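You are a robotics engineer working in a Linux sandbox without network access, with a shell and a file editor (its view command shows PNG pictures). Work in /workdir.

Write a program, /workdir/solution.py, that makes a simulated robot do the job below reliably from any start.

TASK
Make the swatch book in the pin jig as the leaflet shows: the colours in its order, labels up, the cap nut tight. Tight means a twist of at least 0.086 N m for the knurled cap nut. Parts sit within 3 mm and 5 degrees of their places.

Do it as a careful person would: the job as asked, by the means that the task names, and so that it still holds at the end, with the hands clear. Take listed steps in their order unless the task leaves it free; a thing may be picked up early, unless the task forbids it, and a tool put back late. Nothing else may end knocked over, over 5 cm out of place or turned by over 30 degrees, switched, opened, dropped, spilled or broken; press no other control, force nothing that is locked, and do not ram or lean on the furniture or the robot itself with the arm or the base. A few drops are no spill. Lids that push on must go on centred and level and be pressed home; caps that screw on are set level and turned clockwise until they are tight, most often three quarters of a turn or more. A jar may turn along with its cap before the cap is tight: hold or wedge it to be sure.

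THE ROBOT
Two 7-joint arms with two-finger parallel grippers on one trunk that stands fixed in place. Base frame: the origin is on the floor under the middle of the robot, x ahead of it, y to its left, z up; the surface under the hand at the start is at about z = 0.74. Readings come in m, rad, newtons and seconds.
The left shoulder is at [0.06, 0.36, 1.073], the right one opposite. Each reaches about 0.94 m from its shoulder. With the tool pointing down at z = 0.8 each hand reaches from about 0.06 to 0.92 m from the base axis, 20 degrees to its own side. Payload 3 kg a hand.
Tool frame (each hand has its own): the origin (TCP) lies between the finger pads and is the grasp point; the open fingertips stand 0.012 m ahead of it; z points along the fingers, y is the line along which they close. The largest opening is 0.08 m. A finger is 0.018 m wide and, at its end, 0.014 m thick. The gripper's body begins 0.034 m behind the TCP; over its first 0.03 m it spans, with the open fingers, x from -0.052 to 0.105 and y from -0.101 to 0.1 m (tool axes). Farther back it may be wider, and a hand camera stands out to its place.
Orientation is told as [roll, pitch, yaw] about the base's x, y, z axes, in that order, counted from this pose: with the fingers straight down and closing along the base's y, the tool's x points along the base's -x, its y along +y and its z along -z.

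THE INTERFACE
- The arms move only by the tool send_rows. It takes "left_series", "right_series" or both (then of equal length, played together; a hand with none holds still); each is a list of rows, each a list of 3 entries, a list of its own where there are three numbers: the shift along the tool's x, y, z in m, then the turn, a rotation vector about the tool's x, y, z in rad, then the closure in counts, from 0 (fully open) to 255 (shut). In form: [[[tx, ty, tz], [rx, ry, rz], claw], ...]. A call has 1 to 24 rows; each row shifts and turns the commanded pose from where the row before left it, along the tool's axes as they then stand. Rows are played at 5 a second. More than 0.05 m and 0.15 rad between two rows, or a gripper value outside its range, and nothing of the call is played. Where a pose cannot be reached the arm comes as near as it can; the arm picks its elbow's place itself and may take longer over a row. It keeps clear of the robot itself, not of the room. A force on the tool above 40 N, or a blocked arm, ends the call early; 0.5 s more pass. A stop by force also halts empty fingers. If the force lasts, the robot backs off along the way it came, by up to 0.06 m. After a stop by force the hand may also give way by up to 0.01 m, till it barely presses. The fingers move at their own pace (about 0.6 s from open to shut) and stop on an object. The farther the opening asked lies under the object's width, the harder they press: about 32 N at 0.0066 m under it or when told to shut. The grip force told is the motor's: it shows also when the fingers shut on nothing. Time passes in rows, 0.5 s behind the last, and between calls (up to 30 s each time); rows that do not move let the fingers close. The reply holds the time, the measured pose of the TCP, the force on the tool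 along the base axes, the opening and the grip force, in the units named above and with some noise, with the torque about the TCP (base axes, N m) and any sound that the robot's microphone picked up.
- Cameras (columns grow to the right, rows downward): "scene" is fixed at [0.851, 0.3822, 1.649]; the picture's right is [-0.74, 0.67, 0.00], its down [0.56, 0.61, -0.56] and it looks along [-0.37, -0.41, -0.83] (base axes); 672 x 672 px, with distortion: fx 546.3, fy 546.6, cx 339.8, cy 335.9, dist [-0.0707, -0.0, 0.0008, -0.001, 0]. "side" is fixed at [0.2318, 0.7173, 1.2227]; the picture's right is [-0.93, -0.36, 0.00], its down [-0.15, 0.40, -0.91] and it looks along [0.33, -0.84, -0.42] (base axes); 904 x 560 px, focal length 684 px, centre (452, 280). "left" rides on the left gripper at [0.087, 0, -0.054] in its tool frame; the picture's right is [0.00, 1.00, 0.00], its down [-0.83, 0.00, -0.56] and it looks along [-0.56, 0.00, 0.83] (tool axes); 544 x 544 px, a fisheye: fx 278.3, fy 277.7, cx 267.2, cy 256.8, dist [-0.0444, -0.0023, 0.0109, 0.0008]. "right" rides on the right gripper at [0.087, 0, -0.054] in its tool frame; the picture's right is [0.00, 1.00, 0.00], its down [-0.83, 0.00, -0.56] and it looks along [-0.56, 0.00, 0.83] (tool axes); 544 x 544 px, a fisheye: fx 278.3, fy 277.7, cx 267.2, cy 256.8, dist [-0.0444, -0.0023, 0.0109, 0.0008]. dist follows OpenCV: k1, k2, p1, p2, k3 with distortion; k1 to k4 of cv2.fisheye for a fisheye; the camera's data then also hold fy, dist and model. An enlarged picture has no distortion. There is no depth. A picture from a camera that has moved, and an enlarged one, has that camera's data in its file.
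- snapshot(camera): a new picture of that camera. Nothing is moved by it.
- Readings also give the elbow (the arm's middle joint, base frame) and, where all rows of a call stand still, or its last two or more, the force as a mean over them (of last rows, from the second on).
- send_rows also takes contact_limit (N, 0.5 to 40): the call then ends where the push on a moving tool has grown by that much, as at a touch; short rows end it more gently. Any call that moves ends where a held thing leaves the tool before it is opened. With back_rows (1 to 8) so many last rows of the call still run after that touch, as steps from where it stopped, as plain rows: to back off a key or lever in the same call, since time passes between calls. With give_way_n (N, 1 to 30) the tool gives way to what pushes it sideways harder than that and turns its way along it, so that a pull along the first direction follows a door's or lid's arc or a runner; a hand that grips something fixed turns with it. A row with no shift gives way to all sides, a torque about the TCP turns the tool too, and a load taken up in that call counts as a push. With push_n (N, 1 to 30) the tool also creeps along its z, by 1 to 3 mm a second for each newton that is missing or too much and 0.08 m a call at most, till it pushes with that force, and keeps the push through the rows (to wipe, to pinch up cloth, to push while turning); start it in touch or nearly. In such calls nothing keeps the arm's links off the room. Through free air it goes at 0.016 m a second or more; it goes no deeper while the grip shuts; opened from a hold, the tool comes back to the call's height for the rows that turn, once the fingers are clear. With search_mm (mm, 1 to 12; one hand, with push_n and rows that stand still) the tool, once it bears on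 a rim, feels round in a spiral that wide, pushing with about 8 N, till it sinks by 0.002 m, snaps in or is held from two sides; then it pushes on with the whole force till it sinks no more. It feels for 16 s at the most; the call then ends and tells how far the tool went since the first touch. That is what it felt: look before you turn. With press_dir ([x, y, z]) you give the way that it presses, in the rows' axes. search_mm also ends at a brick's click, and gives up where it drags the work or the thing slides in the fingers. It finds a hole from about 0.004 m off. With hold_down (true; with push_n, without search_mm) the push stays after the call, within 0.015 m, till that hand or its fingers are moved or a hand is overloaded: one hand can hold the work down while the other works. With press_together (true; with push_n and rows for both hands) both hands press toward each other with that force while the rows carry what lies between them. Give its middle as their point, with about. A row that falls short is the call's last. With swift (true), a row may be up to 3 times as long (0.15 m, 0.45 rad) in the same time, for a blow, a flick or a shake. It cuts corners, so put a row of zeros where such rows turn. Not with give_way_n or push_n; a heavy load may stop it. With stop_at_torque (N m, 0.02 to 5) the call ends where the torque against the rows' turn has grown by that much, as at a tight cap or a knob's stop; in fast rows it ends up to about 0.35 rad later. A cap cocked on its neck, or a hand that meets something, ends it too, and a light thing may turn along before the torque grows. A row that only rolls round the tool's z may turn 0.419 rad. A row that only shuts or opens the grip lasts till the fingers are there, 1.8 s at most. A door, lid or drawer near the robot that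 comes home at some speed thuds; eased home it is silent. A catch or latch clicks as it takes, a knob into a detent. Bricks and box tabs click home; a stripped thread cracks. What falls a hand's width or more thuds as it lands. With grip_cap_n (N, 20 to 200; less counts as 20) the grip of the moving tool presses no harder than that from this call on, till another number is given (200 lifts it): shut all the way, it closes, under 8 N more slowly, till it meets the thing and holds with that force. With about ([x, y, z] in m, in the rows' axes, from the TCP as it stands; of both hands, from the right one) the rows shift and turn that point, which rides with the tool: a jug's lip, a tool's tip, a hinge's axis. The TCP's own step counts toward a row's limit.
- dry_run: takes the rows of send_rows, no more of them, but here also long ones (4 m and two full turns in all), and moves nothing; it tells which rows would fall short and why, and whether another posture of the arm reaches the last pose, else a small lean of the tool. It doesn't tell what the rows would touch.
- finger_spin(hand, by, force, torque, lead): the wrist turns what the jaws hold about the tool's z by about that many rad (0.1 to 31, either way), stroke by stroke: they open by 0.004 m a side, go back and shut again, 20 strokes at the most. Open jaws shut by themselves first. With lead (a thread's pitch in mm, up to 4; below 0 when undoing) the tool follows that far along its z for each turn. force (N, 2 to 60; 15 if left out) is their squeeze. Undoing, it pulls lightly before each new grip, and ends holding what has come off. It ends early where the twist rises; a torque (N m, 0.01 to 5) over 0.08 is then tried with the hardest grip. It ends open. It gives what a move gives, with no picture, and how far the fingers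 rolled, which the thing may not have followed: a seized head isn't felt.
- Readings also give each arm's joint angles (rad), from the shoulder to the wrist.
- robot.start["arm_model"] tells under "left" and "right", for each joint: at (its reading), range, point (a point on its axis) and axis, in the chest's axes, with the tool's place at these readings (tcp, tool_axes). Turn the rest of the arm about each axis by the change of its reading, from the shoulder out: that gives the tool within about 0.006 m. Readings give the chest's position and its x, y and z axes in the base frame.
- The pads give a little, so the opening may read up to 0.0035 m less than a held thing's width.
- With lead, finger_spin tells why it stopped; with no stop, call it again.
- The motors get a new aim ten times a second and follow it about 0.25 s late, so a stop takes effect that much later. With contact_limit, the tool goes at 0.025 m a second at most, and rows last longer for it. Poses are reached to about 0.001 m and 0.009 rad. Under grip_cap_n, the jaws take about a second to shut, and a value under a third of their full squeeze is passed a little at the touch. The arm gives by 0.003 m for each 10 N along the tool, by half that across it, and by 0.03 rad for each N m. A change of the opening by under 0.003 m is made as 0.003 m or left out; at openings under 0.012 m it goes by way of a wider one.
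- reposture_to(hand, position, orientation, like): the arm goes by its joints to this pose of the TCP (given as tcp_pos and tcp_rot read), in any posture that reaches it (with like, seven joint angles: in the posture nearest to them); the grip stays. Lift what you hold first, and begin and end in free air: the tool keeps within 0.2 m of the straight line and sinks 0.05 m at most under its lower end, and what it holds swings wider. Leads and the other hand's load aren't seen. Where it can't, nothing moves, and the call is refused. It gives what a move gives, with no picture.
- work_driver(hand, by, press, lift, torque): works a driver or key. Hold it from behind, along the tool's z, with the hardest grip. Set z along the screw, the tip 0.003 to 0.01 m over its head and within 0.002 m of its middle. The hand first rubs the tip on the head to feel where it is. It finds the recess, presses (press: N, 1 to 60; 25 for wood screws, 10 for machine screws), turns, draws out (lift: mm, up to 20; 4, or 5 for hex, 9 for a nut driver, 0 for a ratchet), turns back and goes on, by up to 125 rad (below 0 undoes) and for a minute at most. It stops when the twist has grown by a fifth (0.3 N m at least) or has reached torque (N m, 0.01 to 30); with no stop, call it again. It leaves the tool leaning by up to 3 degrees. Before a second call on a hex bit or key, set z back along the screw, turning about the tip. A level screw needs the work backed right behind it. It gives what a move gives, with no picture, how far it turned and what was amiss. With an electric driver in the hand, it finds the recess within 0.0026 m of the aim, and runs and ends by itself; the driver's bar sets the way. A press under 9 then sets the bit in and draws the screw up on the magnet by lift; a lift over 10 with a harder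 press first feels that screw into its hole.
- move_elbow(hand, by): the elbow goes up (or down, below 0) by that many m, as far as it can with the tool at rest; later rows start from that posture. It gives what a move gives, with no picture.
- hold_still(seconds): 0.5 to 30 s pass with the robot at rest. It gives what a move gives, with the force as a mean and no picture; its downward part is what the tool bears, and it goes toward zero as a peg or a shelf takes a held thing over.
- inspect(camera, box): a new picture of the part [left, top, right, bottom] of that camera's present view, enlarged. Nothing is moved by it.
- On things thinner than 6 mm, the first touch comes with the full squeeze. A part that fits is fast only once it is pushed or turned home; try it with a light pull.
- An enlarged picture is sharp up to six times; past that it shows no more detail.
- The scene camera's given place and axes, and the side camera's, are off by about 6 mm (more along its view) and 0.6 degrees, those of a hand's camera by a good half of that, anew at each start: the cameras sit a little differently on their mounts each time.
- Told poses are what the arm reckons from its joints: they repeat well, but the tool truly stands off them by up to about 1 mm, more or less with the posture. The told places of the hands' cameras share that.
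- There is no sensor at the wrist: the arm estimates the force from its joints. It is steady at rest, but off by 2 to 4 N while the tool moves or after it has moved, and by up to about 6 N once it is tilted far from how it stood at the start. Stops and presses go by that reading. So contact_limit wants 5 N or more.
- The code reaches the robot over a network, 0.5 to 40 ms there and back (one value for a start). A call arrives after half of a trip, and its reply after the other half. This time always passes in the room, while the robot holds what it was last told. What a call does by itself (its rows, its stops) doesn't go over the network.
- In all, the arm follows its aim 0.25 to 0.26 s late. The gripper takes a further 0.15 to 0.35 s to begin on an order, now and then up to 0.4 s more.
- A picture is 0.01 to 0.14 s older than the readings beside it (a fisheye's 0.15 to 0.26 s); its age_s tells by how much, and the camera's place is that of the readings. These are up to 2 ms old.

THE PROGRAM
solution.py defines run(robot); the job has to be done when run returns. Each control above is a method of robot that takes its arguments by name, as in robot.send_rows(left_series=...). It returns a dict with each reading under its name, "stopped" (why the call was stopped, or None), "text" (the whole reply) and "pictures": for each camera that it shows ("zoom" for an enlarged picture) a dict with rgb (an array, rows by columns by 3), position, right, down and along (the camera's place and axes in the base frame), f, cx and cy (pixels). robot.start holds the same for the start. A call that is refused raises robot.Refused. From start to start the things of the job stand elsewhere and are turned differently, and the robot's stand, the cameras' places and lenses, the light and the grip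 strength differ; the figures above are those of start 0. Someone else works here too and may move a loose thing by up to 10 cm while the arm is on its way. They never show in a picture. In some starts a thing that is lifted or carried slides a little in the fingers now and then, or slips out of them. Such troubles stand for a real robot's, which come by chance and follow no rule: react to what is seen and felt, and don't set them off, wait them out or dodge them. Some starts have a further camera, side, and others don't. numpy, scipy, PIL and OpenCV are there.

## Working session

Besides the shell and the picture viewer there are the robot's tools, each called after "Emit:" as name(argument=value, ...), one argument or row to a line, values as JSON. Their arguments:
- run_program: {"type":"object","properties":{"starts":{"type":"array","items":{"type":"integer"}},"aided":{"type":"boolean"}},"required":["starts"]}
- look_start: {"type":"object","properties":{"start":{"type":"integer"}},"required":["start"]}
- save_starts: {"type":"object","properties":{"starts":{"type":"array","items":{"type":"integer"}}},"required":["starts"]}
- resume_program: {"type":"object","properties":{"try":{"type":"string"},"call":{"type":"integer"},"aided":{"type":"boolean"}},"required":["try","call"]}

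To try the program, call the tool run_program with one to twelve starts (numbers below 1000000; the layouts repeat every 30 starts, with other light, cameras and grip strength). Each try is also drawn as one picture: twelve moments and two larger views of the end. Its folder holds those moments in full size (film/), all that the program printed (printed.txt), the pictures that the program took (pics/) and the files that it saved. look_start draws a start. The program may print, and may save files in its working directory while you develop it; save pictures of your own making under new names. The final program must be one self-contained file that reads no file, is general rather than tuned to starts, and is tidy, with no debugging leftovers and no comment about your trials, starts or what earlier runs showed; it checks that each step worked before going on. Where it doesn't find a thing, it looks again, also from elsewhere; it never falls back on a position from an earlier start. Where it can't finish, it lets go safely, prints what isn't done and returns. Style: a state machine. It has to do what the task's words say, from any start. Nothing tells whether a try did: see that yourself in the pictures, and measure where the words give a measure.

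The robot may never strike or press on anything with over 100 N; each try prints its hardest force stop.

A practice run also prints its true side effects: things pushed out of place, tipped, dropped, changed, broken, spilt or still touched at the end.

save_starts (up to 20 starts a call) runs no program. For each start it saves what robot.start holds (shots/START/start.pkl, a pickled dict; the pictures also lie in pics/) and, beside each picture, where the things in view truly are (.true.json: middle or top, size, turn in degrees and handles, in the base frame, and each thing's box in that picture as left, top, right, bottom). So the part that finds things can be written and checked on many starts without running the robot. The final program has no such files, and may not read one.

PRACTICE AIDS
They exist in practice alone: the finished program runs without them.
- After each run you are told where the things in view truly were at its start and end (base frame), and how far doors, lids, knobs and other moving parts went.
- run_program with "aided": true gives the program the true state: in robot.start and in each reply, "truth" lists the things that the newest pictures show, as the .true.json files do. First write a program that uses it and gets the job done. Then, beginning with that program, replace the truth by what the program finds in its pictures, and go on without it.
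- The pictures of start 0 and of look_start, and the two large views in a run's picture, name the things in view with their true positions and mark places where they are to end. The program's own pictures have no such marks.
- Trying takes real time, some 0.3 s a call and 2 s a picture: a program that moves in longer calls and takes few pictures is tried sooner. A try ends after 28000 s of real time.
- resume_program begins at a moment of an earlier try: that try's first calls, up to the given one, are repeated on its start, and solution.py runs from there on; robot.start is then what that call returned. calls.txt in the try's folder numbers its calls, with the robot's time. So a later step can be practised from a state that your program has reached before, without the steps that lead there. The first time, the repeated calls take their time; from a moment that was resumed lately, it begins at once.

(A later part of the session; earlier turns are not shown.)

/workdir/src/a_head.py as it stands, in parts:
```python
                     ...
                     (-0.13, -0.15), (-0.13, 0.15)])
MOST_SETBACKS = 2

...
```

```bash
cd /workdir && cat src/b_view.py; cat build.py dev/tail.py dev/c.py dev/t5.py fs.sh
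```

```text
# ---------------------------------------------------------------- pictures

def log_colour(rgb):
    logs = np.log(rgb + 12.0)
    red, green, blue = logs[..., 0], logs[..., 1], logs[..., 2]
    return np.stack([logs.mean(-1), red - green, green - blue], axis=-1)


def colour_gap(seen, colour, shade=0.45):
    """How unlike two colours are (1 is a usual spread); hue counts most, brightness least."""
    strength = np.hypot(colour[1], colour[2])
    along = colour[1:] / strength if strength > 1e-6 else np.array([1.0, 0.0])
    gap = seen - colour
    fading = (gap[..., 1] * along[0] + gap[..., 2] * along[1]) / (0.05 + 0.2 * strength)
    hue = (gap[..., 2] * along[0] - gap[..., 1] * along[1]) / (0.045 + 0.06 * strength ** 2)
    return np.sqrt(fading ** 2 + hue ** 2 + (gap[..., 0] / shade) ** 2)


def likeness(seen, colour, shade=0.45):
    """From 0 to 1: near this colour, and nearer to it than to the bench's wood."""
    gap = colour_gap(seen, colour, shade)
    lead = colour_gap(seen, WOOD, 1.0) - colour_gap(seen, colour, 1.0)
    return np.clip(0.5 + lead, 0.0, 1.0) / (1.0 + (gap / 1.7) ** 4)


def look_up(image, pixels):
    flat = np.asarray(pixels, np.float32).reshape(-1, 2)
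    rows = np.resize(flat, (-(-len(flat) // 512), 512, 2))
    values = cv2.remap(image, rows, None, cv2.INTER_LINEAR, borderMode=cv2.BORDER_CONSTANT)
    return values.reshape(-1, *image.shape[2:])[:len(flat)].reshape(
        *pixels.shape[:-1], *image.shape[2:])


def camera_pose(picture):
    pose = pose_at(picture["position"])
    axes = np.column_stack([picture["right"], picture["down"], picture["along"]])
    pose[:3, :3] = Rotation.from_matrix(axes).as_matrix()
    return pose


class View:
    """A picture from a hand's camera, with its colours balanced on the bench's wood."""

    def __init__(self, picture, hand_pose, opening, mount, balance=None):
        self.picture = picture
        self.hand_pose = hand_pose
        self.pose = hand_pose @ mount
        self.rgb = cv2.GaussianBlur(np.asarray(picture["rgb"], np.float32), (0, 0), 0.7)
        self.open = self._open_part(opening)
        self.colour = log_colour(self.rgb)
        self.balance = self._bench_balance() if balance is None else balance
        self.colour -= self.balance.astype(np.float32)

    def project(self, points, pose=None):
        pose = self.pose if pose is None else pose
        local = (np.asarray(points, float) - pose[:3, 3]) @ pose[:3, :3]
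        radius = np.hypot(local[..., 0], local[..., 1]) + 1e-12
        angle = np.minimum(np.arctan2(radius, local[..., 2]), 1.5)
        lens = self.picture
        bent = angle * np.polyval([*lens["dist"][::-1], 1.0], angle ** 2) / radius
        return np.stack([lens["f"] * local[..., 0] * bent + lens["cx"],
                         lens["fy"] * local[..., 1] * bent + lens["cy"]], axis=-1)

    def sample(self, points):
        """The colours at these points, and which of the points are in view."""
        pixels = self.project(points)
        return look_up(self.colour, pixels), look_up(self.open, pixels) > 0.99

    def median(self, points):
        colours, seen = self.sample(points)
        return np.median(colours[seen], axis=0) if seen.mean() > 0.3 else None

    def _open_part(self, opening):
        """The pixels that show neither the lens's rim nor the hand itself."""
        mask = np.zeros(self.rgb.shape[:2], np.uint8)
        lens = self.picture
        cv2.circle(mask, (round(lens["cx"]), round(lens["cy"])), round(1.02 * lens["f"]), 1, -1)
        rim = self.project(transform(self.hand_pose, grid([0.0], np.linspace(-0.2, 0.2, 41), 0.035)[0]))
        cv2.fillPoly(mask, [np.int32([*rim, (rim[-1, 0], 9999), (rim[0, 0], 9999)])], 0)
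        for side in (-1, 1):
            finger = [(x, side * (opening / 2 + out), z) for x in (-0.01, 0.01)
                      for out, z in ((0, -0.013), (0.016, -0.013), (0, 0.012), (0.03, 0.04), (0.01, 0.04))]
            hull = cv2.convexHull(np.int32(self.project(transform(self.hand_pose, finger))))
            cv2.fillConvexPoly(mask, hull, 0)
        mask = cv2.erode(mask, np.ones((9, 9)), borderType=cv2.BORDER_CONSTANT, borderValue=0)
        return mask.astype(np.float32)

    def _bench_balance(self):
        x, y = self.pose[:2, 3]
        colours, seen = self.sample(grid(x + np.arange(0.0, 0.35, 0.004),
                                         y + np.arange(-0.25, 0.25, 0.004), BENCH_Z))
        colours, wood = colours[seen], WOOD
        for width in (0.2, 0.15, 0.1, 0.1):
            wood = np.median(colours[np.hypot(*(colours - wood)[:, 1:].T) < width], axis=0)
        return wood - WOOD


class Outline:
    """Points and outward normals round the upper face of a flat thing, and points within it."""

    def __init__(self, length, width, thickness, corner, pitch, inset):
        self.length, self.width, self.thickness = length, width, thickness
        points, normals = [], []
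        for normal in np.array([(1.0, 0, 0), (-1.0, 0, 0), (0, 1.0, 0), (0, -1.0, 0)]):
            out, span = (length, width) if normal[0] else (width, length)
            reach = span / 2 - corner
            for along in np.linspace(-reach, reach, round(2 * reach / pitch) + 1):
                points.append(normal * out / 2 + np.cross((0, 0, 1), normal) * along)
                normals.append(normal)
        self.points, self.normals = np.array(points), np.array(normals)
        self.within = self.points - inset * self.normals

    def silhouette(self, view, pose):
        """The outline's points as the camera sees them, their pixels and their normals there."""
        camera = transform(inverse(pose), view.pose[:3, 3])
        side_seen = np.sum((camera - self.points) * self.normals, axis=1) > 0
        points = self.points - np.outer(side_seen, (0, 0, self.thickness))
        pixels = view.project(transform(pose, points))
        tangents = view.project(transform(pose, points + 1e-4 * np.cross((0, 0, 1), self.normals))) - pixels
        tangents /= np.linalg.norm(tangents, axis=1, keepdims=True) + 1e-12
        return points, pixels, np.stack([-tangents[:, 1], tangents[:, 0]], axis=1)


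BOARD = Outline(BOARD_LENGTH, BOARD_WIDTH, BOARD_THICKNESS, 0.005, 0.0025, 0.003)
PLATE = Outline(PLATE_LENGTH, PLATE_WIDTH, PLATE_THICKNESS, 0.003, 0.003, 0.005)
LEAFLET = Outline(LEAFLET_HEIGHT, LEAFLET_WIDTH, 0.0, 0.01, 0.01, 0.006)


@dataclass
class Edges:
    """Where a picture shows the points of an outline."""
    view: View
    points: np.ndarray
    pixels: np.ndarray
    normals: np.ndarray
    sides: np.ndarray
    in_view: int

    def misses(self, pose, camera=None):
        placed = self.view.project(transform(pose, self.points), camera)
        return np.sum((placed - self.pixels) * self.normals, axis=1)


@dataclass
class Fit:
    """A fitted pose, the share of its outline that the picture bears out, and its colour."""
    pose: np.ndarray
    support: float
    colour: np.ndarray


def trace_edges(view, outline, pose, colour, reach):
    """Searches across the outline, `reach` pixels each way, for where the colour ends."""
    points, pixels, normals = outline.silhouette(view, pose)
    steps = np.arange(-reach - 4.0, reach + 5.0)
    lines = pixels[:, None] + steps[None, :, None] * normals[:, None]
    tangents = np.stack([normals[:, 1], -normals[:, 0]], axis=1)[:, None]
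    rgb = np.mean([look_up(view.rgb, lines + k * tangents) for k in (-2, -1, 0, 1, 2)], axis=0)
    seen = log_colour(rgb) - view.balance
    member = likeness(seen, colour)
    inner = (member[:, 1:-7] + member[:, 2:-6]) / 2
    outer = (member[:, 6:-2] + member[:, 7:-1]) / 2
    slope = np.linalg.norm(np.gradient(rgb, axis=1), axis=2)
    change = np.linalg.norm((seen[:, 5:-3] - seen[:, 3:-5]) * (0.6, 1.0, 1.0), axis=2)
    score = (inner - 0.85 * outer) * np.sqrt(change)
    best = np.argmax(score * (1.0 - 0.3 * (steps[4:-4] / reach) ** 2), axis=1)
    rows = np.arange(len(best))
    peak = best + 3 + np.argmax([slope[rows, best + 3 + k] for k in range(3)], axis=0)
    before, top, after = (slope[rows, peak + k] for k in (-1, 0, 1))
    fraction = np.clip((after - before) / np.maximum(2 * (2 * top - before - after), 1e-6), -0.7, 0.7)
    found = pixels + (steps[peak] + fraction)[:, None] * normals
    in_view = look_up(view.open, pixels) > 0.99
    good = in_view & (score[rows, best] > 0.04) & (change[rows, best] > 0.05)
    # Where a side face shows, it is uncertain which of its two edges was found.
    side_face = np.linalg.norm(pixels - view.project(transform(pose, outline.points)), axis=1)
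    normals = normals / (1.0 + side_face[:, None])
    return Edges(view, points[good], found[good], normals[good], outline.normals[good], int(in_view.sum()))


def fit_outline(view, outline, guess, colour, spreads, reaches=(12, 8, 4, 3)):
    """Moves the guess until the outline lies on the picture's edges."""
    step = np.zeros(6)
    pose = guess
    for reach in reaches:
        colours, seen = view.sample(transform(pose, outline.within))
        alike = seen & (colour_gap(colours, colour) < 2.5)
        if alike.sum() >= 10:
            colour = np.median(colours[alike], axis=0)
        edges = trace_edges(view, outline, pose, colour, reach)
        if len(edges.points) < 12:
            return Fit(pose, 0.0, colour)
        step = minimise(lambda x: edges.misses(guess @ nudge(x)), step, spreads, reach / 5)
        pose = guess @ nudge(step)
    close = np.abs(edges.misses(pose)) < 1.0
    pinned = np.abs(edges.sides[close, :2]).sum(axis=0).min() >= 6
    support = close.sum() / max(edges.in_view, 0.6 * len(outline.points))
    return Fit(pose, float(support * pinned), colour)


def match_rectangles(view, outline, member, z, centre, extent, count, cell=0.002):
    """The level poses at which a rectangle best covers what `member` picks out of the colours."""
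    size = 2 * round(extent / cell) + 1
    offsets = (np.arange(size) - size // 2) * cell
    colours, seen = view.sample(grid(centre[0] + offsets, centre[1] + offsets, z))
    picked = np.where(seen, member(colours), 0.0).astype(np.float32)
    inner = np.array([round(side / cell) // 2 * 2 - 1 for side in (outline.width, outline.length)])
    outer = inner + 10
    best, best_yaw = np.full((size, size), -1.0), np.zeros((size, size))
    for degrees in range(-90, 90, 4):
        turn = cv2.getRotationMatrix2D((size // 2, size // 2), -degrees, 1.0)
        upright = cv2.warpAffine(picked, turn, (size, size))
        inside = cv2.blur(upright, tuple(inner.tolist()))
        whole = cv2.blur(upright, tuple(outer.tolist()))
        ring = (whole * outer.prod() - inside * inner.prod()) / (outer.prod() - inner.prod())
        score = cv2.warpAffine(inside - ring, turn, (size, size),
                               flags=cv2.INTER_LINEAR | cv2.WARP_INVERSE_MAP)
        best_yaw[score > best] = np.radians(degrees)
        best = np.maximum(best, score)
    poses = []
    while len(poses) < count and best.max() > 0.2:
        i, j = np.unravel_index(np.argmax(best), best.shape)
        poses.append(pose_at((centre[0] + offsets[i], centre[1] + offsets[j], z), best_yaw[i, j]))
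        cv2.circle(best, (int(j), int(i)), round(0.7 * outline.width / cell), -1.0, -1)
    return poses

"""build.py [final] | [run_folder call [state]] [+patch.py]"""
import sys,glob,pickle,base64
a=[x for x in sys.argv[1:] if not x.startswith('+')]; patch=[x[1:] for x in sys.argv[1:] if x.startswith('+')]
s=''.join(open(f).read() for f in sorted(glob.glob('src/*.py')))
if a==['final']: s=''.join(l for l in s.splitlines(True) if '#DEV' not in l)
else:
    t=open('dev/tail.py').read()
    if a:
        f=open(glob.glob(f'runs/{a[0]}*')[0]+'/states.pkl','rb')
        while True:
            n,name,st=pickle.load(f)
            if n==int(a[1]): break
        t=t.replace('_RESUME=None','_RESUME='+repr(base64.b64encode(pickle.dumps((a[2] if len(a)>2 else name,st)))))
    s+=t+''.join(open(p).read() for p in patch)
open('solution.py','w').write(s); compile(s,'s','exec')


# ---- development only
import pickle as _pk, time as _tm
np.set_printoptions(precision=3,suppress=True,linewidth=200)
def _P(p): return f"{np.round(p[:3,3]*1000,1).tolist()} rpy{np.round(np.degrees(Rotation.from_matrix(p[:3,:3]).as_euler('xyz')),1).tolist()}"
class _Rec:
    def __init__(s,robot):
        s._r=robot; s.start=robot.start; s.Refused=robot.Refused; s._f=open('log.pkl','wb'); s._n=0; s._t=open('trace.txt','w')
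        s._put('start',{},robot.start)
    def _note(s,t): s._t.write('  # '+t+'\n'); s._t.flush()
    def _put(s,name,kw,o):
        o=dict(o); o['pictures']={c:{k:(cv2.imencode('.png',v)[1] if k=='rgb' else v) for k,v in p.items()} for c,p in (o.get('pictures') or {}).items()}
        _pk.dump((name,kw,o),s._f); s._f.flush()
        ex=[l for l in o['text'].split('\n') if not l.startswith(('t:','left_','right_','chest','taken')) and 'joints allow' not in l]
        h=kw.get('hand') or kw.get('camera') or ('left' if 'left_series' in kw else 'right')
        line=f"{s._n} {name[:4]} {h[0]} { {k:v for k,v in kw.items() if 'series' not in k and k not in('camera','hand')} or ''}"
        if 't' in o and h in HANDS: line+=f" t={o['t']} p={np.round(np.array(o[h+'_tcp_pos'])*1000,1).tolist()} r={o[h+'_tcp_rot']} w={o[h+'_gripper_width']} g={o[h+'_grip_force']} F={o[h+'_ft_force']} q={np.round(o[h+'_joint angles'],1).tolist()}".replace(', ',',')
        s._t.write(line+(f' !! {ex}' if ex else '')+'\n'); s._t.flush(); s._n+=1
    def __getattr__(s,name):
        def f(**kw):
            o=getattr(s._r,name)(**kw); s._put(name,kw,o); return o
        return f
def _spy(R):
    G=globals()
    def wrap(n,fmt):
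        f=G[n]
        def g(*a,**k):
            r=f(*a,**k)
            try: t=fmt(r,*a)
            except Exception as e: t=repr(e)
            if t: R._note(n+' '+t)
            return r
        G[n]=g
    F=lambda f:f"{_P(f.pose)} s={f.support:.2f} c={f.colour}"
    wrap('find_boards',lambda r,v,names,*a:' '.join(f"{n} {F(f)} rel={getattr(f,'rel',[0])[0]:.2f} ev={getattr(f,'evidence','')}" for n,f in r.items()) if len(names)==1 else str({n:round(f.support,2) for n,f in r.items()}))
    wrap('fit_held_board',lambda r,v,*a:'None' if r is None else f"{_P(inverse(v.hand_pose)@r.pose)} s={r.support:.2f}")
    import sys
    wrap('fit_outline',lambda r,v,o,g,*a:f"{sys._getframe(2).f_code.co_name} d={_P(inverse(g)@r.pose)} s={r.support:.2f}" if 'self' in sys._getframe(2).f_locals else '')
    wrap('bench_limits',lambda r,*a:str(np.array(r)))
    wrap('find_nuts',lambda r,*a:str(np.round(np.array(r)*1000,1).tolist()))
    wrap('calibrate',lambda r,*a:'None' if r is None else _P(r[0])+' '+_P(r[1]))
def _state(job):
    return {k:v for k,v in job.__dict__.items() if k not in('robot','arms','obstacles','sighted','grip') and not callable(v)},{k:v for k,v in job.arms.__dict__.items() if k not in('robot','reading')},({n:b.__dict__ for n,b in job.obstacles.items()},job.grip and job.grip.__dict__),{n:f.__dict__ for n,f in job.sighted.items()}
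_RESUME=None
def run(robot):
    R=_Rec(robot); _spy(R)
    if _RESUME:
        import base64
        name,(j,a,b,sg)=_pk.loads(base64.b64decode(_RESUME))
        job=Job.__new__(Job); job.__dict__.update(j); job.robot=R; job.arms=Arms.__new__(Arms); job.arms.__dict__.update(a); job.arms.robot=R; job.arms.reading=robot.start
        if 'left_tcp_pos' not in robot.start: job.arms.reading=R.hold_still(seconds=.5)
        job.sighted={}; job.obstacles={}; job.grip=b[1] and Grip(**b[1])
        for n,d in b[0].items(): job.obstacles[n]=Box.__new__(Box); job.obstacles[n].__dict__.update(d)
        for n,d in sg.items(): job.sighted[n]=Fit.__new__(Fit); job.sighted[n].__dict__.update(d)
    else: job=Job(R); name='locate_jig'
    sf=open('states.pkl','wb'); depth=[0]
    def wrap(n):
        f=getattr(job,n)
        def g():
            if not depth[0]: R._note(f'== {n} {job.todo[:1]}'); _pk.dump((R._n-1,n,_state(job)),sf); sf.flush()
            depth[0]+=1
            try: return f()
            except Setback as e: R._note(f'SETBACK {e}'); raise
            finally: depth[0]-=1
        setattr(job,n,g)
    import inspect as _i
    for n,f in list(Job.__dict__.items()):
        if _i.isfunction(f) and f.__code__.co_argcount==1 and n!='run': wrap(n)
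    if '_patch' in globals(): _patch(job,R)
    if _RESUME: job.locate_jig=getattr(job,name)
    job.run()
import sys,os,glob; sys.path[:0]=['dev','.']
exec(''.join(open(f).read() for f in sorted(glob.glob('src/*.py'))))
from truth import *; from mont import *; from lg import *; import time
np.set_printoptions(precision=3,suppress=True,linewidth=170)
def hp(rd,h): return pose_at(rd[h+'_tcp_pos'],*rd[h+'_tcp_rot'][::-1])
NOM=pose_at((-.087,0,.054)); NOM[:3,:3]=Rotation.from_rotvec([1.882,1.880,.58]).as_matrix()
def mkview(s,mount=NOM,bal=None):
    i,h,p,rd=s; return View(p,hp(rd,h),rd[h+'_gripper_width'],mount,bal)
def sv(i,h):
    d=pickle.load(open(f'shots/{i}/start.pkl','rb'))
    return View(d['pictures'][h],hp(d,h),.08,NOM)
def draw(v,items,im=None):
    if im is None:
        im=v.picture['rgb'][...,::-1].copy(); im[v.open<1]//=2
    for o,p in items:
        for u in o.silhouette(v,p)[1][::2]: cv2.circle(im,tuple(np.int32(np.round(u))),0,(0,255,0),-1)
        if o is BOARD: cv2.circle(im,tuple(np.int32(np.round(v.project(transform(p,(HOLE_X,0,0)))))),5,(0,0,255),1)
    return im
def jig_true(i):
    return np.array(json.load(open('dev/jigs.json'))[i%30])
def states(folder):
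    out=[]; f=open(folder+'/states.pkl','rb')
    while True:
        try: out.append(pickle.load(f))
        except EOFError: return out
_C={}
def getview(run,i):
    folder='runs/'+run
    if run not in _C: _C.clear(); _C[run]=({s[0]:s for s in shots(folder)},states(folder))
    S,ST=_C[run]; s=S[i]; a=ST[-1][2][1]; st=[x for x in ST if x[0]<i][-1]
    return mkview(s,a['mount'][s[1]],a['balance'][s[1]]),st
def bright(im): return np.clip(im*(110/np.median(im[100:300,150:400])),0,255).astype(np.uint8)
from c import *
def mkjob(i):
    class R: start=pickle.load(open(f'shots/{i}/start.pkl','rb'))
    j=Job(R); J=pose_at((*jig_true(i),.748)); j.jigs=dict.fromkeys(HANDS,J)
    j.obstacles['l']=Box(pose_at((*J[:2,3],.74),np.pi/2),(.393,2),(-1,1),(0,1)); j.obstacles['r']=Box(pose_at((*J[:2,3],.74),-np.pi/2),(.448,2),(-1,1),(.22,1))
    F=[f for f in(find_leaflet(sv(i,h),J) for h in HANDS) if f]
    if F: f=max(F,key=lambda f:f.support); j.obstacles['leaflet']=Box(f.pose,(-.2,.1485),(-.215,.215),(-.3,.002))
    return j
def tpose(i,n):
    t=named(i)[{NUT:'nut'}.get(n,n.split()[0])]
    return pose_at([*t['centre'][:2],{BACK:.7588,NUT:.74}.get(n,.7564)],0 if n==NUT else np.radians(t['yaw']+90))
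if __name__=='__main__':
  for i in range(30):
    j=mkjob(i); s='' if 'leaflet' in j.obstacles else 'NOLEAF '; t=time.time()
    while j.todo:
        p=tpose(i,j.part); g=j.plan_grip(p); n=j.part[:3]
        if g is None: s+=f'{n}:NONE '
        else:
            e=Rotation.from_matrix(g.pose[:3,:3]).as_euler('xyz',degrees=True).round().astype(int); r=j.room_at(p@g.pose,j.opening)
            if abs(e).max()>0 or r<.005 or (j.part not in(BACK,NUT) and (g.pose[0,3]<.018 or g.pose[2,3]>.006)): s+=f"{n}:{g.hand[0]},x{g.pose[0,3]*1000:.0f},z{g.pose[2,3]*1000:.0f},p{e[1]},y{e[2]},r{r*1000:.0f} "
        j.todo.pop(0); j.layers+=1
    print(i,s.replace('ora:NONE whi:NONE','ow').replace(',y0','').replace(',p0',''))
  print(time.time()-t)
# fs.sh run lines [which]
f=$(ls -d runs/$1)/trace.txt; n=$(grep -n SETBACK $f | sed -n ${3:-1}p | cut -d: -f1); echo "--- $1"; sed -n "$((n-$2)),${n}p" $f | sed 's/ t=[0-9.]*//; s/, /,/g' | cut -c1-${4:-250}
```

```bash
cd /workdir && cat src/c_find.py
```

```text
# ---------------------------------------------------------------- finding things

def find_jig(view):
    """The jig's plate in a wide view; its post's end is taken to be the one away from the robot."""
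    guesses = match_rectangles(view, PLATE, lambda seen: likeness(seen, PLATE_BLUE),
                               BENCH_Z + PLATE_THICKNESS, view.hand_pose[:2, 3], 0.5, 3, 0.003)
    fits = [fit_outline(view, PLATE, guess, PLATE_BLUE, (0.02, 0.02, 0.003, 0.005, 0.005, 0.1), (8, 5, 3))
            for guess in guesses]
    return max((fit for fit in fits if fit.support > 0.6), key=lambda fit: fit.support, default=None)


def calibrate(views, jig):
    """The camera's true place in the hand and the jig's pose, from several views of its plate."""
    fits = [fit_outline(view, PLATE, jig, PLATE_BLUE, (0.02, 0.02, 0.01, 0.01, 0.01, 0.05), (30, 20, 10, 5, 3))
            for view in views]
    if min(fit.support for fit in fits) < 0.55:
        return None
    traces = [trace_edges(view, PLATE, fit.pose, fit.colour, 3) for view, fit in zip(views, fits)]

    def misses(x):
        return np.concatenate([edges.misses(jig @ nudge(x[6:]), edges.view.pose @ nudge(x[:6]))
                               for edges in traces])

    spreads = (0.004, 0.004, 0.008, 0.006, 0.006, 0.006, 0.03, 0.03, 0.0001, 0.0001, 0.0001, 0.1)
    x = minimise(misses, minimise(misses, np.zeros(12), spreads, 5.0), spreads, 1.0)
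    if np.median(np.abs(misses(x))) > 1.0:
        return None
    return inverse(views[0].hand_pose) @ views[0].pose @ nudge(x[:6]), jig @ nudge(x[6:])


def find_leaflet(view, jig):
    """The sheet that leans behind the jig; its x points up the page, its y to the page's left."""
    lean = pose_at(pitch=-LEAFLET_SLOPE) @ pose_at((LEAFLET_HEIGHT / 2, 0.0, 0.0))
    paper = (likeness(view.colour, PAPER) * view.open).astype(np.float32)
    inside = LEAFLET.within[::2]
    outside = (2 * LEAFLET.points - LEAFLET.within)[::2]
    feet = grid(jig[0, 3] + np.arange(0.1, 0.3, 0.006), jig[1, 3] + np.arange(-0.15, 0.15, 0.008), BENCH_Z)
    feet = feet.reshape(-1, 1, 3)
    guesses = []
    for yaw in np.radians(np.arange(-18, 19, 3)):
        turned = pose_at(yaw=yaw) @ lean
        score = np.mean(look_up(paper, view.project(feet + transform(turned, inside)))
                        - look_up(paper, view.project(feet + transform(turned, outside))), axis=1)
        guesses.append((score.max(), shifted(turned, feet[score.argmax(), 0])))
    guess = max(guesses, key=lambda scored: scored[0])[1]
    fit = fit_outline(view, LEAFLET, guess, PAPER, (0.01, 0.02, 0.01, 0.05, 0.03, 0.03), (8, 5, 3))
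    return fit if fit.support > 0.6 else None


def read_order(view, leaflet):
    """The swatches in the order of the leaflet's steps, which stand six to a row from the third on."""
    colours = []
    for step in range(2, 2 + len(SWATCHES)):
        row, column = divmod(step, 6)
        x, y = LEAFLET_HEIGHT * (0.272 - 0.29 * row), LEAFLET_WIDTH * (0.388 - 0.1595 * column)
        patch = grid(x + np.linspace(-0.002, 0.002, 3), y + np.linspace(-0.005, 0.005, 7))
        colours.append(view.median(transform(leaflet.pose, patch)))
    if any(colour is None for colour in colours):
        return None
    printed = np.array(colours) - leaflet.colour + SWATCHES["white"]
    gaps = np.stack([colour_gap(printed, colour, 0.3) for colour in SWATCHES.values()], axis=1)
    steps, swatches = linear_sum_assignment(gaps)
    return [list(SWATCHES)[index] for index in swatches] if gaps[steps, swatches].max() < 4.0 else None


def circle(radius, centre=(0.0, 0.0, 0.0), count=16):
    angles = np.arange(count) * 2 * np.pi / count
    return centre + radius * np.stack([np.cos(angles), np.sin(angles), np.zeros(count)], axis=1)


def brassiness(seen):
    """From 0 to 1: brass is much yellower than the bench, in light as in shade."""
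    yellow = np.clip((seen[..., 2] - WOOD[2] - 0.12) / 0.2, 0.0, 1.0)
    return yellow * (np.abs(seen[..., 1] - BRASS[1]) < 0.2)


def post_evidence(view, pose):
    """How much of a brass post stands where this pose of the back cover puts it."""
    axis = np.linspace((HOLE_X, 0.0, 0.008), (HOLE_X, 0.0, POST_HEIGHT), 12)
    colours, seen = view.sample(transform(pose, axis[:, None] + circle(0.002, count=6)))
    return float(np.mean(np.max(brassiness(colours) * seen, axis=1)))


def hole_evidence(view, pose, colour):
    """How clearly a spot unlike the board, ringed by the board's colour, lies at the hole's place."""
    centres = grid(HOLE_X + np.linspace(-0.002, 0.002, 5), np.linspace(-0.001, 0.001, 3)).reshape(-1, 1, 3)
    spot, seen = view.sample(transform(pose, circle(0.001, centres)))
    ring, _ = view.sample(transform(pose, circle(0.0075, centres)))
    rim = np.median(ring, axis=1, keepdims=True)
    contrast = np.linalg.norm(spot - rim, axis=2).mean(axis=1)
    unrest = np.linalg.norm(ring - rim, axis=2).max(axis=1)
    return float(np.max((contrast - unrest) * likeness(rim[:, 0], colour) * seen.all(axis=1)))


def name_of(view, fit):
    """Which board this is; its brightness is judged against the bench round it."""
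    around, seen = view.sample(transform(fit.pose, BOARD.points + 0.016 * BOARD.normals))
    wood = around[seen & (colour_gap(around, WOOD, 1.0) < 1.5), 0]
    colour = fit.colour - (np.percentile(wood, 75) if len(wood) > 10 else 0.0, 0.0, 0.0)
    fit.rel = colour#DEV
    return min([*SWATCHES, TITLE], key=lambda name: colour_gap(colour, COLOURS[name]))


def fit_board(view, guess, colour):
    """The name and fit of a loose board, with x toward its hole or post; None if neither shows."""
    fit = fit_outline(view, BOARD, guess, colour, (0.01, 0.01, 0.008, 0.08, 0.08, 0.1), (10, 6, 4, 3))
    if fit.support < 0.4:
        return None, fit
    poses = (fit.pose, fit.pose @ pose_at(yaw=np.pi))
    posts = [post_evidence(view, pose) * (colour_gap(fit.colour, BLACK) < 2.5) for pose in poses]
    holes = [hole_evidence(view, pose, fit.colour) for pose in poses]
    fit.evidence = np.round(posts + holes, 2)#DEV
    if max(posts) > 0.4 and max(holes) < 0.25:
        fit.pose = poses[int(np.argmax(posts))]
        return BACK, fit
    fit.pose = poses[int(np.argmax(holes))]
    return (name_of(view, fit) if max(holes) > 0.08 else None), fit


def find_boards(view, names, centre, extent):
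    """The best fit for each of the named parts that shows round this place."""
    found = {}
    for wanted in names:
        colour = COLOURS[wanted]
        guesses = match_rectangles(view, BOARD, lambda seen: likeness(seen, colour),
                                   BENCH_Z + RACK_HEIGHT + BOARD_THICKNESS, centre, extent, 6)
        for along, guess in itertools.product((0.0, -0.014, 0.014), guesses):
            name, fit = fit_board(view, guess @ pose_at((along, 0.0, 0.0)), colour)
            if name in names and (name not in found or fit.support > found[name].support):
                found[name] = fit
            if wanted in found and found[wanted].support > 0.9:
                break
    return found


def fit_held_board(view, expected, colour):
    """The board between the fingers, which may have slid or tipped; None if it does not show."""
    best = None
    for slide, tip in itertools.product((0.0, -0.008, 0.008, -0.016, 0.016), (0.0, -0.15, 0.15)):
        guess = view.hand_pose @ pose_at((slide, 0.0, 0.0), pitch=tip) @ expected
        fit = fit_outline(view, BOARD, guess, colour, (0.01, 0.003, 0.005, 0.03, 0.1, 0.05), (24, 14, 8, 4, 3))
        if best is None or fit.support > best.support:
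            best = fit
        if best.support > 0.85:
            break
    return best if best.support > 0.55 else None


def find_nuts(view, centre, extent, z):
    """Places round the centre where a lone brass spot of the nut's size shows, the clearest first."""
    offsets = np.arange(-extent, extent, 0.001)
    points = grid(centre[0] + offsets, centre[1] + offsets, z)
    colours, seen = view.sample(points)
    brass = (brassiness(colours) * seen).astype(np.float32)
    radius = 0.001 * np.hypot(*np.mgrid[-20:21, -20:21])
    disc, ring = radius <= NUT_RADIUS, (radius > NUT_RADIUS + 0.005) & (radius <= 0.02)
    score = cv2.filter2D(brass, -1, disc / disc.sum() - 3.0 * ring / ring.sum())
    places = []
    while len(places) < 6 and score.max() > 0.35:
        peak = points[np.unravel_index(np.argmax(score), score.shape)]
        near = np.linalg.norm(points - peak, axis=2) < NUT_RADIUS + 0.006
        places.append(np.average(points[near], axis=0, weights=brass[near] > 0.4))
        score[near] = 0.0
    return places


def bench_limits(view, jig, side, boards):
    """How far beside the jig (side 1: left, -1: right) other things stand, and the bench ends."""
    outward = np.arange(0.1, 0.6, 0.002)
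    along = jig[0, 3] + np.arange(-0.19, 0.09, 0.002)
    colours, seen = view.sample(grid(along, jig[1, 3] + side * outward, BENCH_Z))
    gap = colour_gap(colours, WOOD, 1.0)
    end = max(outward[np.mean(seen & (gap < 1.5), axis=0) > 0.2], default=outward[-1])
    taken = max((np.max(side * (transform(fit.pose, BOARD.points)[:, 1] - jig[1, 3])) for fit in boards),
                default=0.0)
    foreign = np.uint8(seen & (gap > 2.5) & (colours[..., 0] > -0.5) & (brassiness(colours) < 0.3))
    foreign = cv2.morphologyEx(foreign, cv2.MORPH_OPEN, np.ones((4, 4))).any(axis=0)
    standing = min(outward[foreign & (outward > taken + 0.04) & (outward < end - 0.04)], default=np.inf)
    # A thing that stands up shows a little farther out than it is.
    return standing - 0.02, end
```

```bash
cd /workdir && sed -i 's/^MOST_SETBACKS = 2/MOST_SETBACKS = 3/' src/a_head.py && python build.py && ls runs | tail -20; nproc; free -g | head -2
```

```text
003_start0
004_start0
005_start0
006_start0
007_start0
008_start29
008_start3
008_start7
009_start0
010_start0
011_start0
012_start0
013_start1
013_start2
013_start3
013_start4
013_start5
013_start6
2
               total        used        free      shared  buff/cache   available
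Mem:               3           0           3           0           0           3
```

View /workdir/start0/pics/000_scene.png

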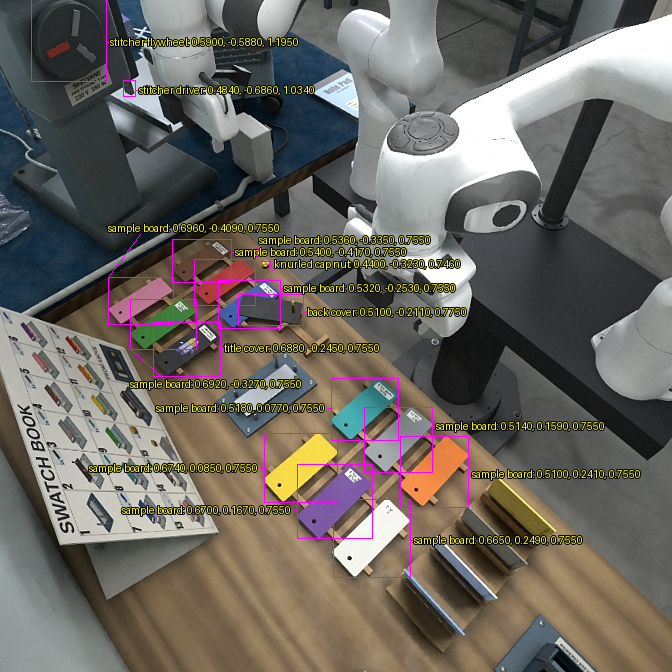

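Emit:
run_program(
  starts=[1,2,3,4,5,6],
)

```text
start 1: the program ran to its end; ended at 827 s after 375 calls; force stops 0; side effects: none; picture: runs/014_start1/film.png
truly, at the start (base frame, m): back cover middle [0.559, -0.02, 0.776], turned 166.0 degrees; sample board middle [0.514, 0.039, 0.755], turned -93.0 degrees; sample board middle [0.508, -0.452, 0.755], turned -91.0 degrees; sample board middle [0.664, -0.457, 0.755], turned -93.0 degrees; sample board middle [0.67, 0.03, 0.755], turned -92.0 degrees; sample board middle [0.513, -0.289, 0.755], turned -92.0 degrees; sample board middle [0.51, -0.043, 0.755], turned -94.0 degrees; sample board middle [0.667, -0.375, 0.755], turned -91.0 degrees; sample board middle [0.666, -0.051, 0.755], turned -94.0 degrees; sample board middle [0.519, 0.121, 0.755], turned -93.0 degrees; sample board middle [0.511, -0.37, 0.755], turned -91.0 degrees; sample board middle [0.675, 0.112, 0.755], turned -94.0 degrees; title cover middle [0.669, -0.293, 0.755], turned -92.0 degrees; knurled cap nut middle [0.655, -0.559, 0.746], turned 50.0 degrees; drying rack middle [0.589, -0.373, 0.747], turned -92.0 degrees; drying rack middle [0.592, 0.035, 0.747], turned -93.0 degrees
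truly, at the end (base frame, m): back cover middle [0.628, -0.17, 0.777], turned -91.0 degrees; sample board middle [0.628, -0.17, 0.762], turned -90.0 degrees; sample board middle [0.628, -0.171, 0.764], turned -91.0 degrees; sample board middle [0.627, -0.171, 0.767], turned -91.0 degrees; sample board middle [0.627, -0.17, 0.769], turned -91.0 degrees; sample board middle [0.628, -0.171, 0.772], turned -91.0 degrees; sample board middle [0.628, -0.17, 0.774], turned -91.0 degrees; sample board middle [0.628, -0.17, 0.776], turned -90.0 degrees; sample board middle [0.627, -0.17, 0.779], turned -90.0 degrees; sample board middle [0.628, -0.17, 0.781], turned -90.0 degrees; sample board middle [0.628, -0.171, 0.784], turned -90.0 degrees; sample board middle [0.628, -0.17, 0.786], turned -91.0 degrees; title cover middle [0.628, -0.17, 0.789], turned -91.0 degrees; knurled cap nut middle [0.676, -0.171, 0.796], turned -149.0 degrees; drying rack middle [0.592, 0.035, 0.747], turned -93.0 degrees; back board middle [0.557, 0.28, 0.829], turned -90.0 degrees
truly, parts that move: stitcher driver slides from 0 (shut) to 28 (open) mm: -0 at the start, -0 to -0 on the way, -0 at the end
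cap nut: it does not get tight
cap nut: it was not found
cap nut: it was not found
cap nut: it was not found
Not done: cap nut

start 2: the program ran to its end; ended at 529 s after 366 calls; force stops 0; side effects: none; picture: runs/014_start2/film.png
truly, at the start (base frame, m): back cover middle [0.591, 0.116, 0.776], turned 41.0 degrees; sample board middle [0.495, 0.098, 0.755], turned -87.0 degrees; sample board middle [0.501, -0.435, 0.755], turned -86.0 degrees; sample board middle [0.656, -0.427, 0.755], turned -88.0 degrees; sample board middle [0.651, 0.106, 0.755], turned -86.0 degrees; sample board middle [0.492, -0.271, 0.755], turned -87.0 degrees; sample board middle [0.499, 0.016, 0.755], turned -88.0 degrees; sample board middle [0.652, -0.346, 0.755], turned -86.0 degrees; sample board middle [0.655, 0.024, 0.755], turned -88.0 degrees; sample board middle [0.49, 0.182, 0.755], turned -87.0 degrees; sample board middle [0.497, -0.353, 0.755], turned -87.0 degrees; sample board middle [0.647, 0.188, 0.755], turned -88.0 degrees; title cover middle [0.648, -0.264, 0.755], turned -87.0 degrees; knurled cap nut middle [0.771, -0.507, 0.746], turned 103.0 degrees; punched section middle [0.681, 0.33, 0.829], turned -90.0 degrees; punched section middle [0.619, 0.33, 0.829], turned -90.0 degrees
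truly, at the end (base frame, m): back cover middle [0.628, -0.12, 0.777], turned -90.0 degrees; sample board middle [0.629, -0.12, 0.762], turned -90.0 degrees; sample board middle [0.629, -0.12, 0.764], turned -90.0 degrees; sample board middle [0.628, -0.12, 0.766], turned -90.0 degrees; sample board middle [0.629, -0.12, 0.769], turned -90.0 degrees; sample board middle [0.628, -0.12, 0.771], turned -91.0 degrees; sample board middle [0.628, -0.12, 0.774], turned -91.0 degrees; sample board middle [0.628, -0.121, 0.776], turned -90.0 degrees; sample board middle [0.629, -0.12, 0.779], turned -90.0 degrees; sample board middle [0.628, -0.121, 0.781], turned -91.0 degrees; sample board middle [0.628, -0.12, 0.783], turned -91.0 degrees; sample board middle [0.65, 0.164, 0.755], turned -89.0 degrees; title cover middle [0.648, -0.264, 0.755], turned -87.0 degrees; knurled cap nut middle [0.771, -0.507, 0.746], turned 103.0 degrees; drying rack middle [0.573, 0.102, 0.747], turned -87.0 degrees; back board middle [0.557, 0.33, 0.829], turned -90.0 degrees
truly, parts that move: stitcher driver slides from 0 (shut) to 28 (open) mm: -0 at the start, -0 to -0 on the way, -0 at the end
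white: it does not stay where it was seen
white: it does not stay where it was seen
white: it does not stay where it was seen
white: it does not stay where it was seen
Not done: white, title cover, cap nut

start 3: the program ran to its end; ended at 717 s after 383 calls; force stops 0; side effects: none; picture: runs/014_start3/film.png
truly, at the start (base frame, m): back cover middle [0.356, -0.296, 0.776], turned 41.0 degrees; sample board middle [0.387, 0.102, 0.755], turned -89.0 degrees; sample board middle [0.375, -0.448, 0.755], turned -88.0 degrees; sample board middle [0.531, -0.445, 0.755], turned -90.0 degrees; sample board middle [0.543, 0.105, 0.755], turned -88.0 degrees; sample board middle [0.373, -0.284, 0.755], turned -89.0 degrees; sample board middle [0.388, 0.02, 0.755], turned -90.0 degrees; sample board middle [0.53, -0.363, 0.755], turned -88.0 degrees; sample board middle [0.544, 0.023, 0.755], turned -90.0 degrees; sample board middle [0.385, 0.184, 0.755], turned -88.0 degrees; sample board middle [0.374, -0.366, 0.755], turned -89.0 degrees; sample board middle [0.541, 0.187, 0.755], turned -90.0 degrees; title cover middle [0.529, -0.281, 0.755], turned -89.0 degrees; knurled cap nut middle [0.274, -0.137, 0.746], turned 59.0 degrees; stitcher flywheel middle [0.44, -0.638, 1.195], turned to -0.0 degrees (shut 0.0, open 360.0); stitcher driver middle [0.334, -0.736, 1.034], slid to -0.0 (shut 0.0, open 0.028)
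truly, at the end (base frame, m): back cover middle [0.478, -0.12, 0.777], turned -90.0 degrees; sample board middle [0.478, -0.12, 0.762], turned -90.0 degrees; sample board middle [0.477, -0.12, 0.764], turned -90.0 degrees; sample board middle [0.478, -0.12, 0.767], turned -91.0 degrees; sample board middle [0.478, -0.12, 0.769], turned -90.0 degrees; sample board middle [0.478, -0.12, 0.772], turned -90.0 degrees; sample board middle [0.478, -0.12, 0.774], turned -90.0 degrees; sample board middle [0.478, -0.12, 0.776], turned -90.0 degrees; sample board middle [0.478, -0.12, 0.779], turned -90.0 degrees; sample board middle [0.478, -0.121, 0.781], turned -90.0 degrees; sample board middle [0.478, -0.12, 0.784], turned -90.0 degrees; sample board middle [0.477, -0.12, 0.786], turned -90.0 degrees; title cover middle [0.478, -0.12, 0.789], turned -90.0 degrees; knurled cap nut middle [0.526, -0.12, 0.796], turned 137.0 degrees; drying rack middle [0.465, 0.104, 0.747], turned -89.0 degrees; back board middle [0.407, 0.33, 0.829], turned -90.0 degrees
truly, parts that move: stitcher flywheel turns from 0 (shut) to 360 (open) degrees: -0 at the start, -0 to -0 on the way, -0 at the end; stitcher driver slides from 0 (shut) to 28 (open) mm: -0 at the start, -0 to -0 on the way, -0 at the end
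cap nut: it does not get tight
cap nut: it was not found
cap nut: it was not found
cap nut: it was not found
Not done: cap nut

start 4: the program ran to its end; ended at 737 s after 376 calls; force stops 0; side effects: none; picture: runs/014_start4/film.png
truly, at the start (base frame, m): back cover middle [0.526, 0.002, 0.775], turned -156.0 degrees; sample board middle [0.538, 0.144, 0.755], turned -91.0 degrees; sample board middle [0.511, -0.359, 0.755], turned -83.0 degrees; sample board middle [0.666, -0.343, 0.755], turned -85.0 degrees; sample board middle [0.694, 0.141, 0.755], turned -90.0 degrees; sample board middle [0.495, -0.196, 0.755], turned -84.0 degrees; sample board middle [0.536, 0.062, 0.755], turned -92.0 degrees; sample board middle [0.658, -0.262, 0.755], turned -83.0 degrees; sample board middle [0.692, 0.059, 0.755], turned -92.0 degrees; sample board middle [0.54, 0.226, 0.755], turned -91.0 degrees; sample board middle [0.503, -0.277, 0.755], turned -84.0 degrees; sample board middle [0.696, 0.223, 0.755], turned -92.0 degrees; title cover middle [0.65, -0.18, 0.755], turned -84.0 degrees; knurled cap nut middle [0.79, -0.252, 0.746], turned -39.0 degrees; drying rack middle [0.581, -0.27, 0.747], turned -84.0 degrees; drying rack middle [0.616, 0.143, 0.747], turned -91.0 degrees
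truly, at the end (base frame, m): back cover middle [0.628, -0.07, 0.777], turned -91.0 degrees; sample board middle [0.628, -0.07, 0.762], turned -91.0 degrees; sample board middle [0.628, -0.07, 0.764], turned -90.0 degrees; sample board middle [0.629, -0.07, 0.767], turned -91.0 degrees; sample board middle [0.629, -0.07, 0.769], turned -90.0 degrees; sample board middle [0.629, -0.071, 0.772], turned -90.0 degrees; sample board middle [0.628, -0.071, 0.774], turned -90.0 degrees; sample board middle [0.629, -0.071, 0.776], turned -90.0 degrees; sample board middle [0.628, -0.07, 0.779], turned -90.0 degrees; sample board middle [0.628, -0.07, 0.781], turned -90.0 degrees; sample board middle [0.628, -0.07, 0.784], turned -90.0 degrees; sample board middle [0.629, -0.07, 0.786], turned -91.0 degrees; title cover middle [0.628, -0.07, 0.789], turned -91.0 degrees; knurled cap nut middle [0.677, -0.071, 0.796], turned -41.0 degrees; drying rack middle [0.616, 0.142, 0.747], turned -91.0 degrees; back board middle [0.557, 0.38, 0.829], turned -90.0 degrees
truly, parts that move: stitcher driver slides from 0 (shut) to 28 (open) mm: -0 at the start, -0 to -0 on the way, -0 at the end
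cap nut: it does not get tight
cap nut: it was not found
cap nut: it was not found
cap nut: it was not found
Not done: cap nut

start 5: the program ran to its end; ended at 785 s after 388 calls; force stops 0; side effects: none; picture: runs/014_start5/film.png
truly, at the start (base frame, m): back cover middle [0.492, 0.202, 0.776], turned -90.0 degrees; sample board middle [0.471, 0.137, 0.755], turned -81.0 degrees; sample board middle [0.468, -0.366, 0.755], turned -90.0 degrees; sample board middle [0.624, -0.369, 0.755], turned -92.0 degrees; sample board middle [0.625, 0.161, 0.755], turned -80.0 degrees; sample board middle [0.47, -0.202, 0.755], turned -91.0 degrees; sample board middle [0.483, 0.056, 0.755], turned -82.0 degrees; sample board middle [0.625, -0.287, 0.755], turned -90.0 degrees; sample board middle [0.637, 0.08, 0.755], turned -82.0 degrees; sample board middle [0.459, 0.218, 0.755], turned -81.0 degrees; sample board middle [0.469, -0.284, 0.755], turned -90.0 degrees; sample board middle [0.613, 0.242, 0.755], turned -82.0 degrees; title cover middle [0.626, -0.205, 0.755], turned -91.0 degrees; knurled cap nut middle [0.411, -0.432, 0.746], turned 86.0 degrees; back board middle [0.507, 0.38, 0.829], turned -90.0 degrees; punched section middle [0.569, 0.38, 0.829], turned -90.0 degrees
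truly, at the end (base frame, m): back cover middle [0.578, -0.07, 0.777], turned -90.0 degrees; sample board middle [0.578, -0.07, 0.762], turned -90.0 degrees; sample board middle [0.579, -0.07, 0.764], turned -90.0 degrees; sample board middle [0.579, -0.07, 0.767], turned -90.0 degrees; sample board middle [0.579, -0.071, 0.769], turned -90.0 degrees; sample board middle [0.578, -0.07, 0.772], turned -90.0 degrees; sample board middle [0.579, -0.071, 0.774], turned -90.0 degrees; sample board middle [0.579, -0.071, 0.776], turned -90.0 degrees; sample board middle [0.579, -0.071, 0.779], turned -91.0 degrees; sample board middle [0.579, -0.071, 0.781], turned -90.0 degrees; sample board middle [0.579, -0.07, 0.784], turned -90.0 degrees; sample board middle [0.579, -0.07, 0.786], turned -90.0 degrees; title cover middle [0.579, -0.07, 0.789], turned -90.0 degrees; knurled cap nut middle [0.627, -0.071, 0.796], turned 158.0 degrees; drying rack middle [0.548, 0.149, 0.747], turned -81.0 degrees; back board middle [0.507, 0.38, 0.829], turned -90.0 degrees
truly, parts that move: stitcher flywheel turns from 0 (shut) to 360 (open) degrees: -0 at the start, -0 to -0 on the way, -0 at the end
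orange: the left hand did not get to where it was sent
cap nut: it does not get tight
cap nut: it was not found
cap nut: it was not found
cap nut: it was not found
Not done: cap nut

start 6: the program ran to its end; ended at 766 s after 372 calls; force stops 0; side effects: none; picture: runs/014_start6/film.png
truly, at the start (base frame, m): back cover middle [0.534, -0.241, 0.776], turned 9.0 degrees; sample board middle [0.473, 0.179, 0.755], turned -95.0 degrees; sample board middle [0.516, -0.403, 0.755], turned -94.0 degrees; sample board middle [0.671, -0.416, 0.755], turned -96.0 degrees; sample board middle [0.628, 0.164, 0.755], turned -94.0 degrees; sample board middle [0.529, -0.24, 0.755], turned -95.0 degrees; sample board middle [0.465, 0.097, 0.755], turned -96.0 degrees; sample board middle [0.678, -0.335, 0.755], turned -94.0 degrees; sample board middle [0.62, 0.083, 0.755], turned -96.0 degrees; sample board middle [0.48, 0.26, 0.755], turned -95.0 degrees; sample board middle [0.522, -0.321, 0.755], turned -94.0 degrees; sample board middle [0.636, 0.246, 0.755], turned -96.0 degrees; title cover middle [0.685, -0.253, 0.755], turned -95.0 degrees; knurled cap nut middle [0.393, -0.241, 0.746], turned -164.0 degrees; punched section middle [0.569, 0.38, 0.829], turned -90.0 degrees; back board middle [0.507, 0.38, 0.829], turned -90.0 degrees
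truly, at the end (base frame, m): back cover middle [0.578, -0.07, 0.777], turned -90.0 degrees; sample board middle [0.578, -0.07, 0.762], turned -90.0 degrees; sample board middle [0.578, -0.07, 0.764], turned -90.0 degrees; sample board middle [0.578, -0.07, 0.767], turned -90.0 degrees; sample board middle [0.577, -0.07, 0.769], turned -90.0 degrees; sample board middle [0.578, -0.07, 0.772], turned -90.0 degrees; sample board middle [0.578, -0.07, 0.774], turned -90.0 degrees; sample board middle [0.578, -0.07, 0.776], turned -90.0 degrees; sample board middle [0.578, -0.07, 0.779], turned -90.0 degrees; sample board middle [0.578, -0.07, 0.781], turned -90.0 degrees; sample board middle [0.578, -0.07, 0.784], turned -90.0 degrees; sample board middle [0.578, -0.07, 0.786], turned -90.0 degrees; title cover middle [0.578, -0.07, 0.789], turned -91.0 degrees; knurled cap nut middle [0.626, -0.07, 0.796], turned -90.0 degrees; drying rack middle [0.55, 0.171, 0.747], turned -95.0 degrees; back board middle [0.507, 0.38, 0.829], turned -90.0 degrees
truly, parts that move: stitcher driver slides from 0 (shut) to 28 (open) mm: -0 at the start, -0 to -0 on the way, -0 at the end
cap nut: it does not get tight
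cap nut: it was not found
cap nut: it was not found
cap nut: it was not found
Not done: cap nut
```

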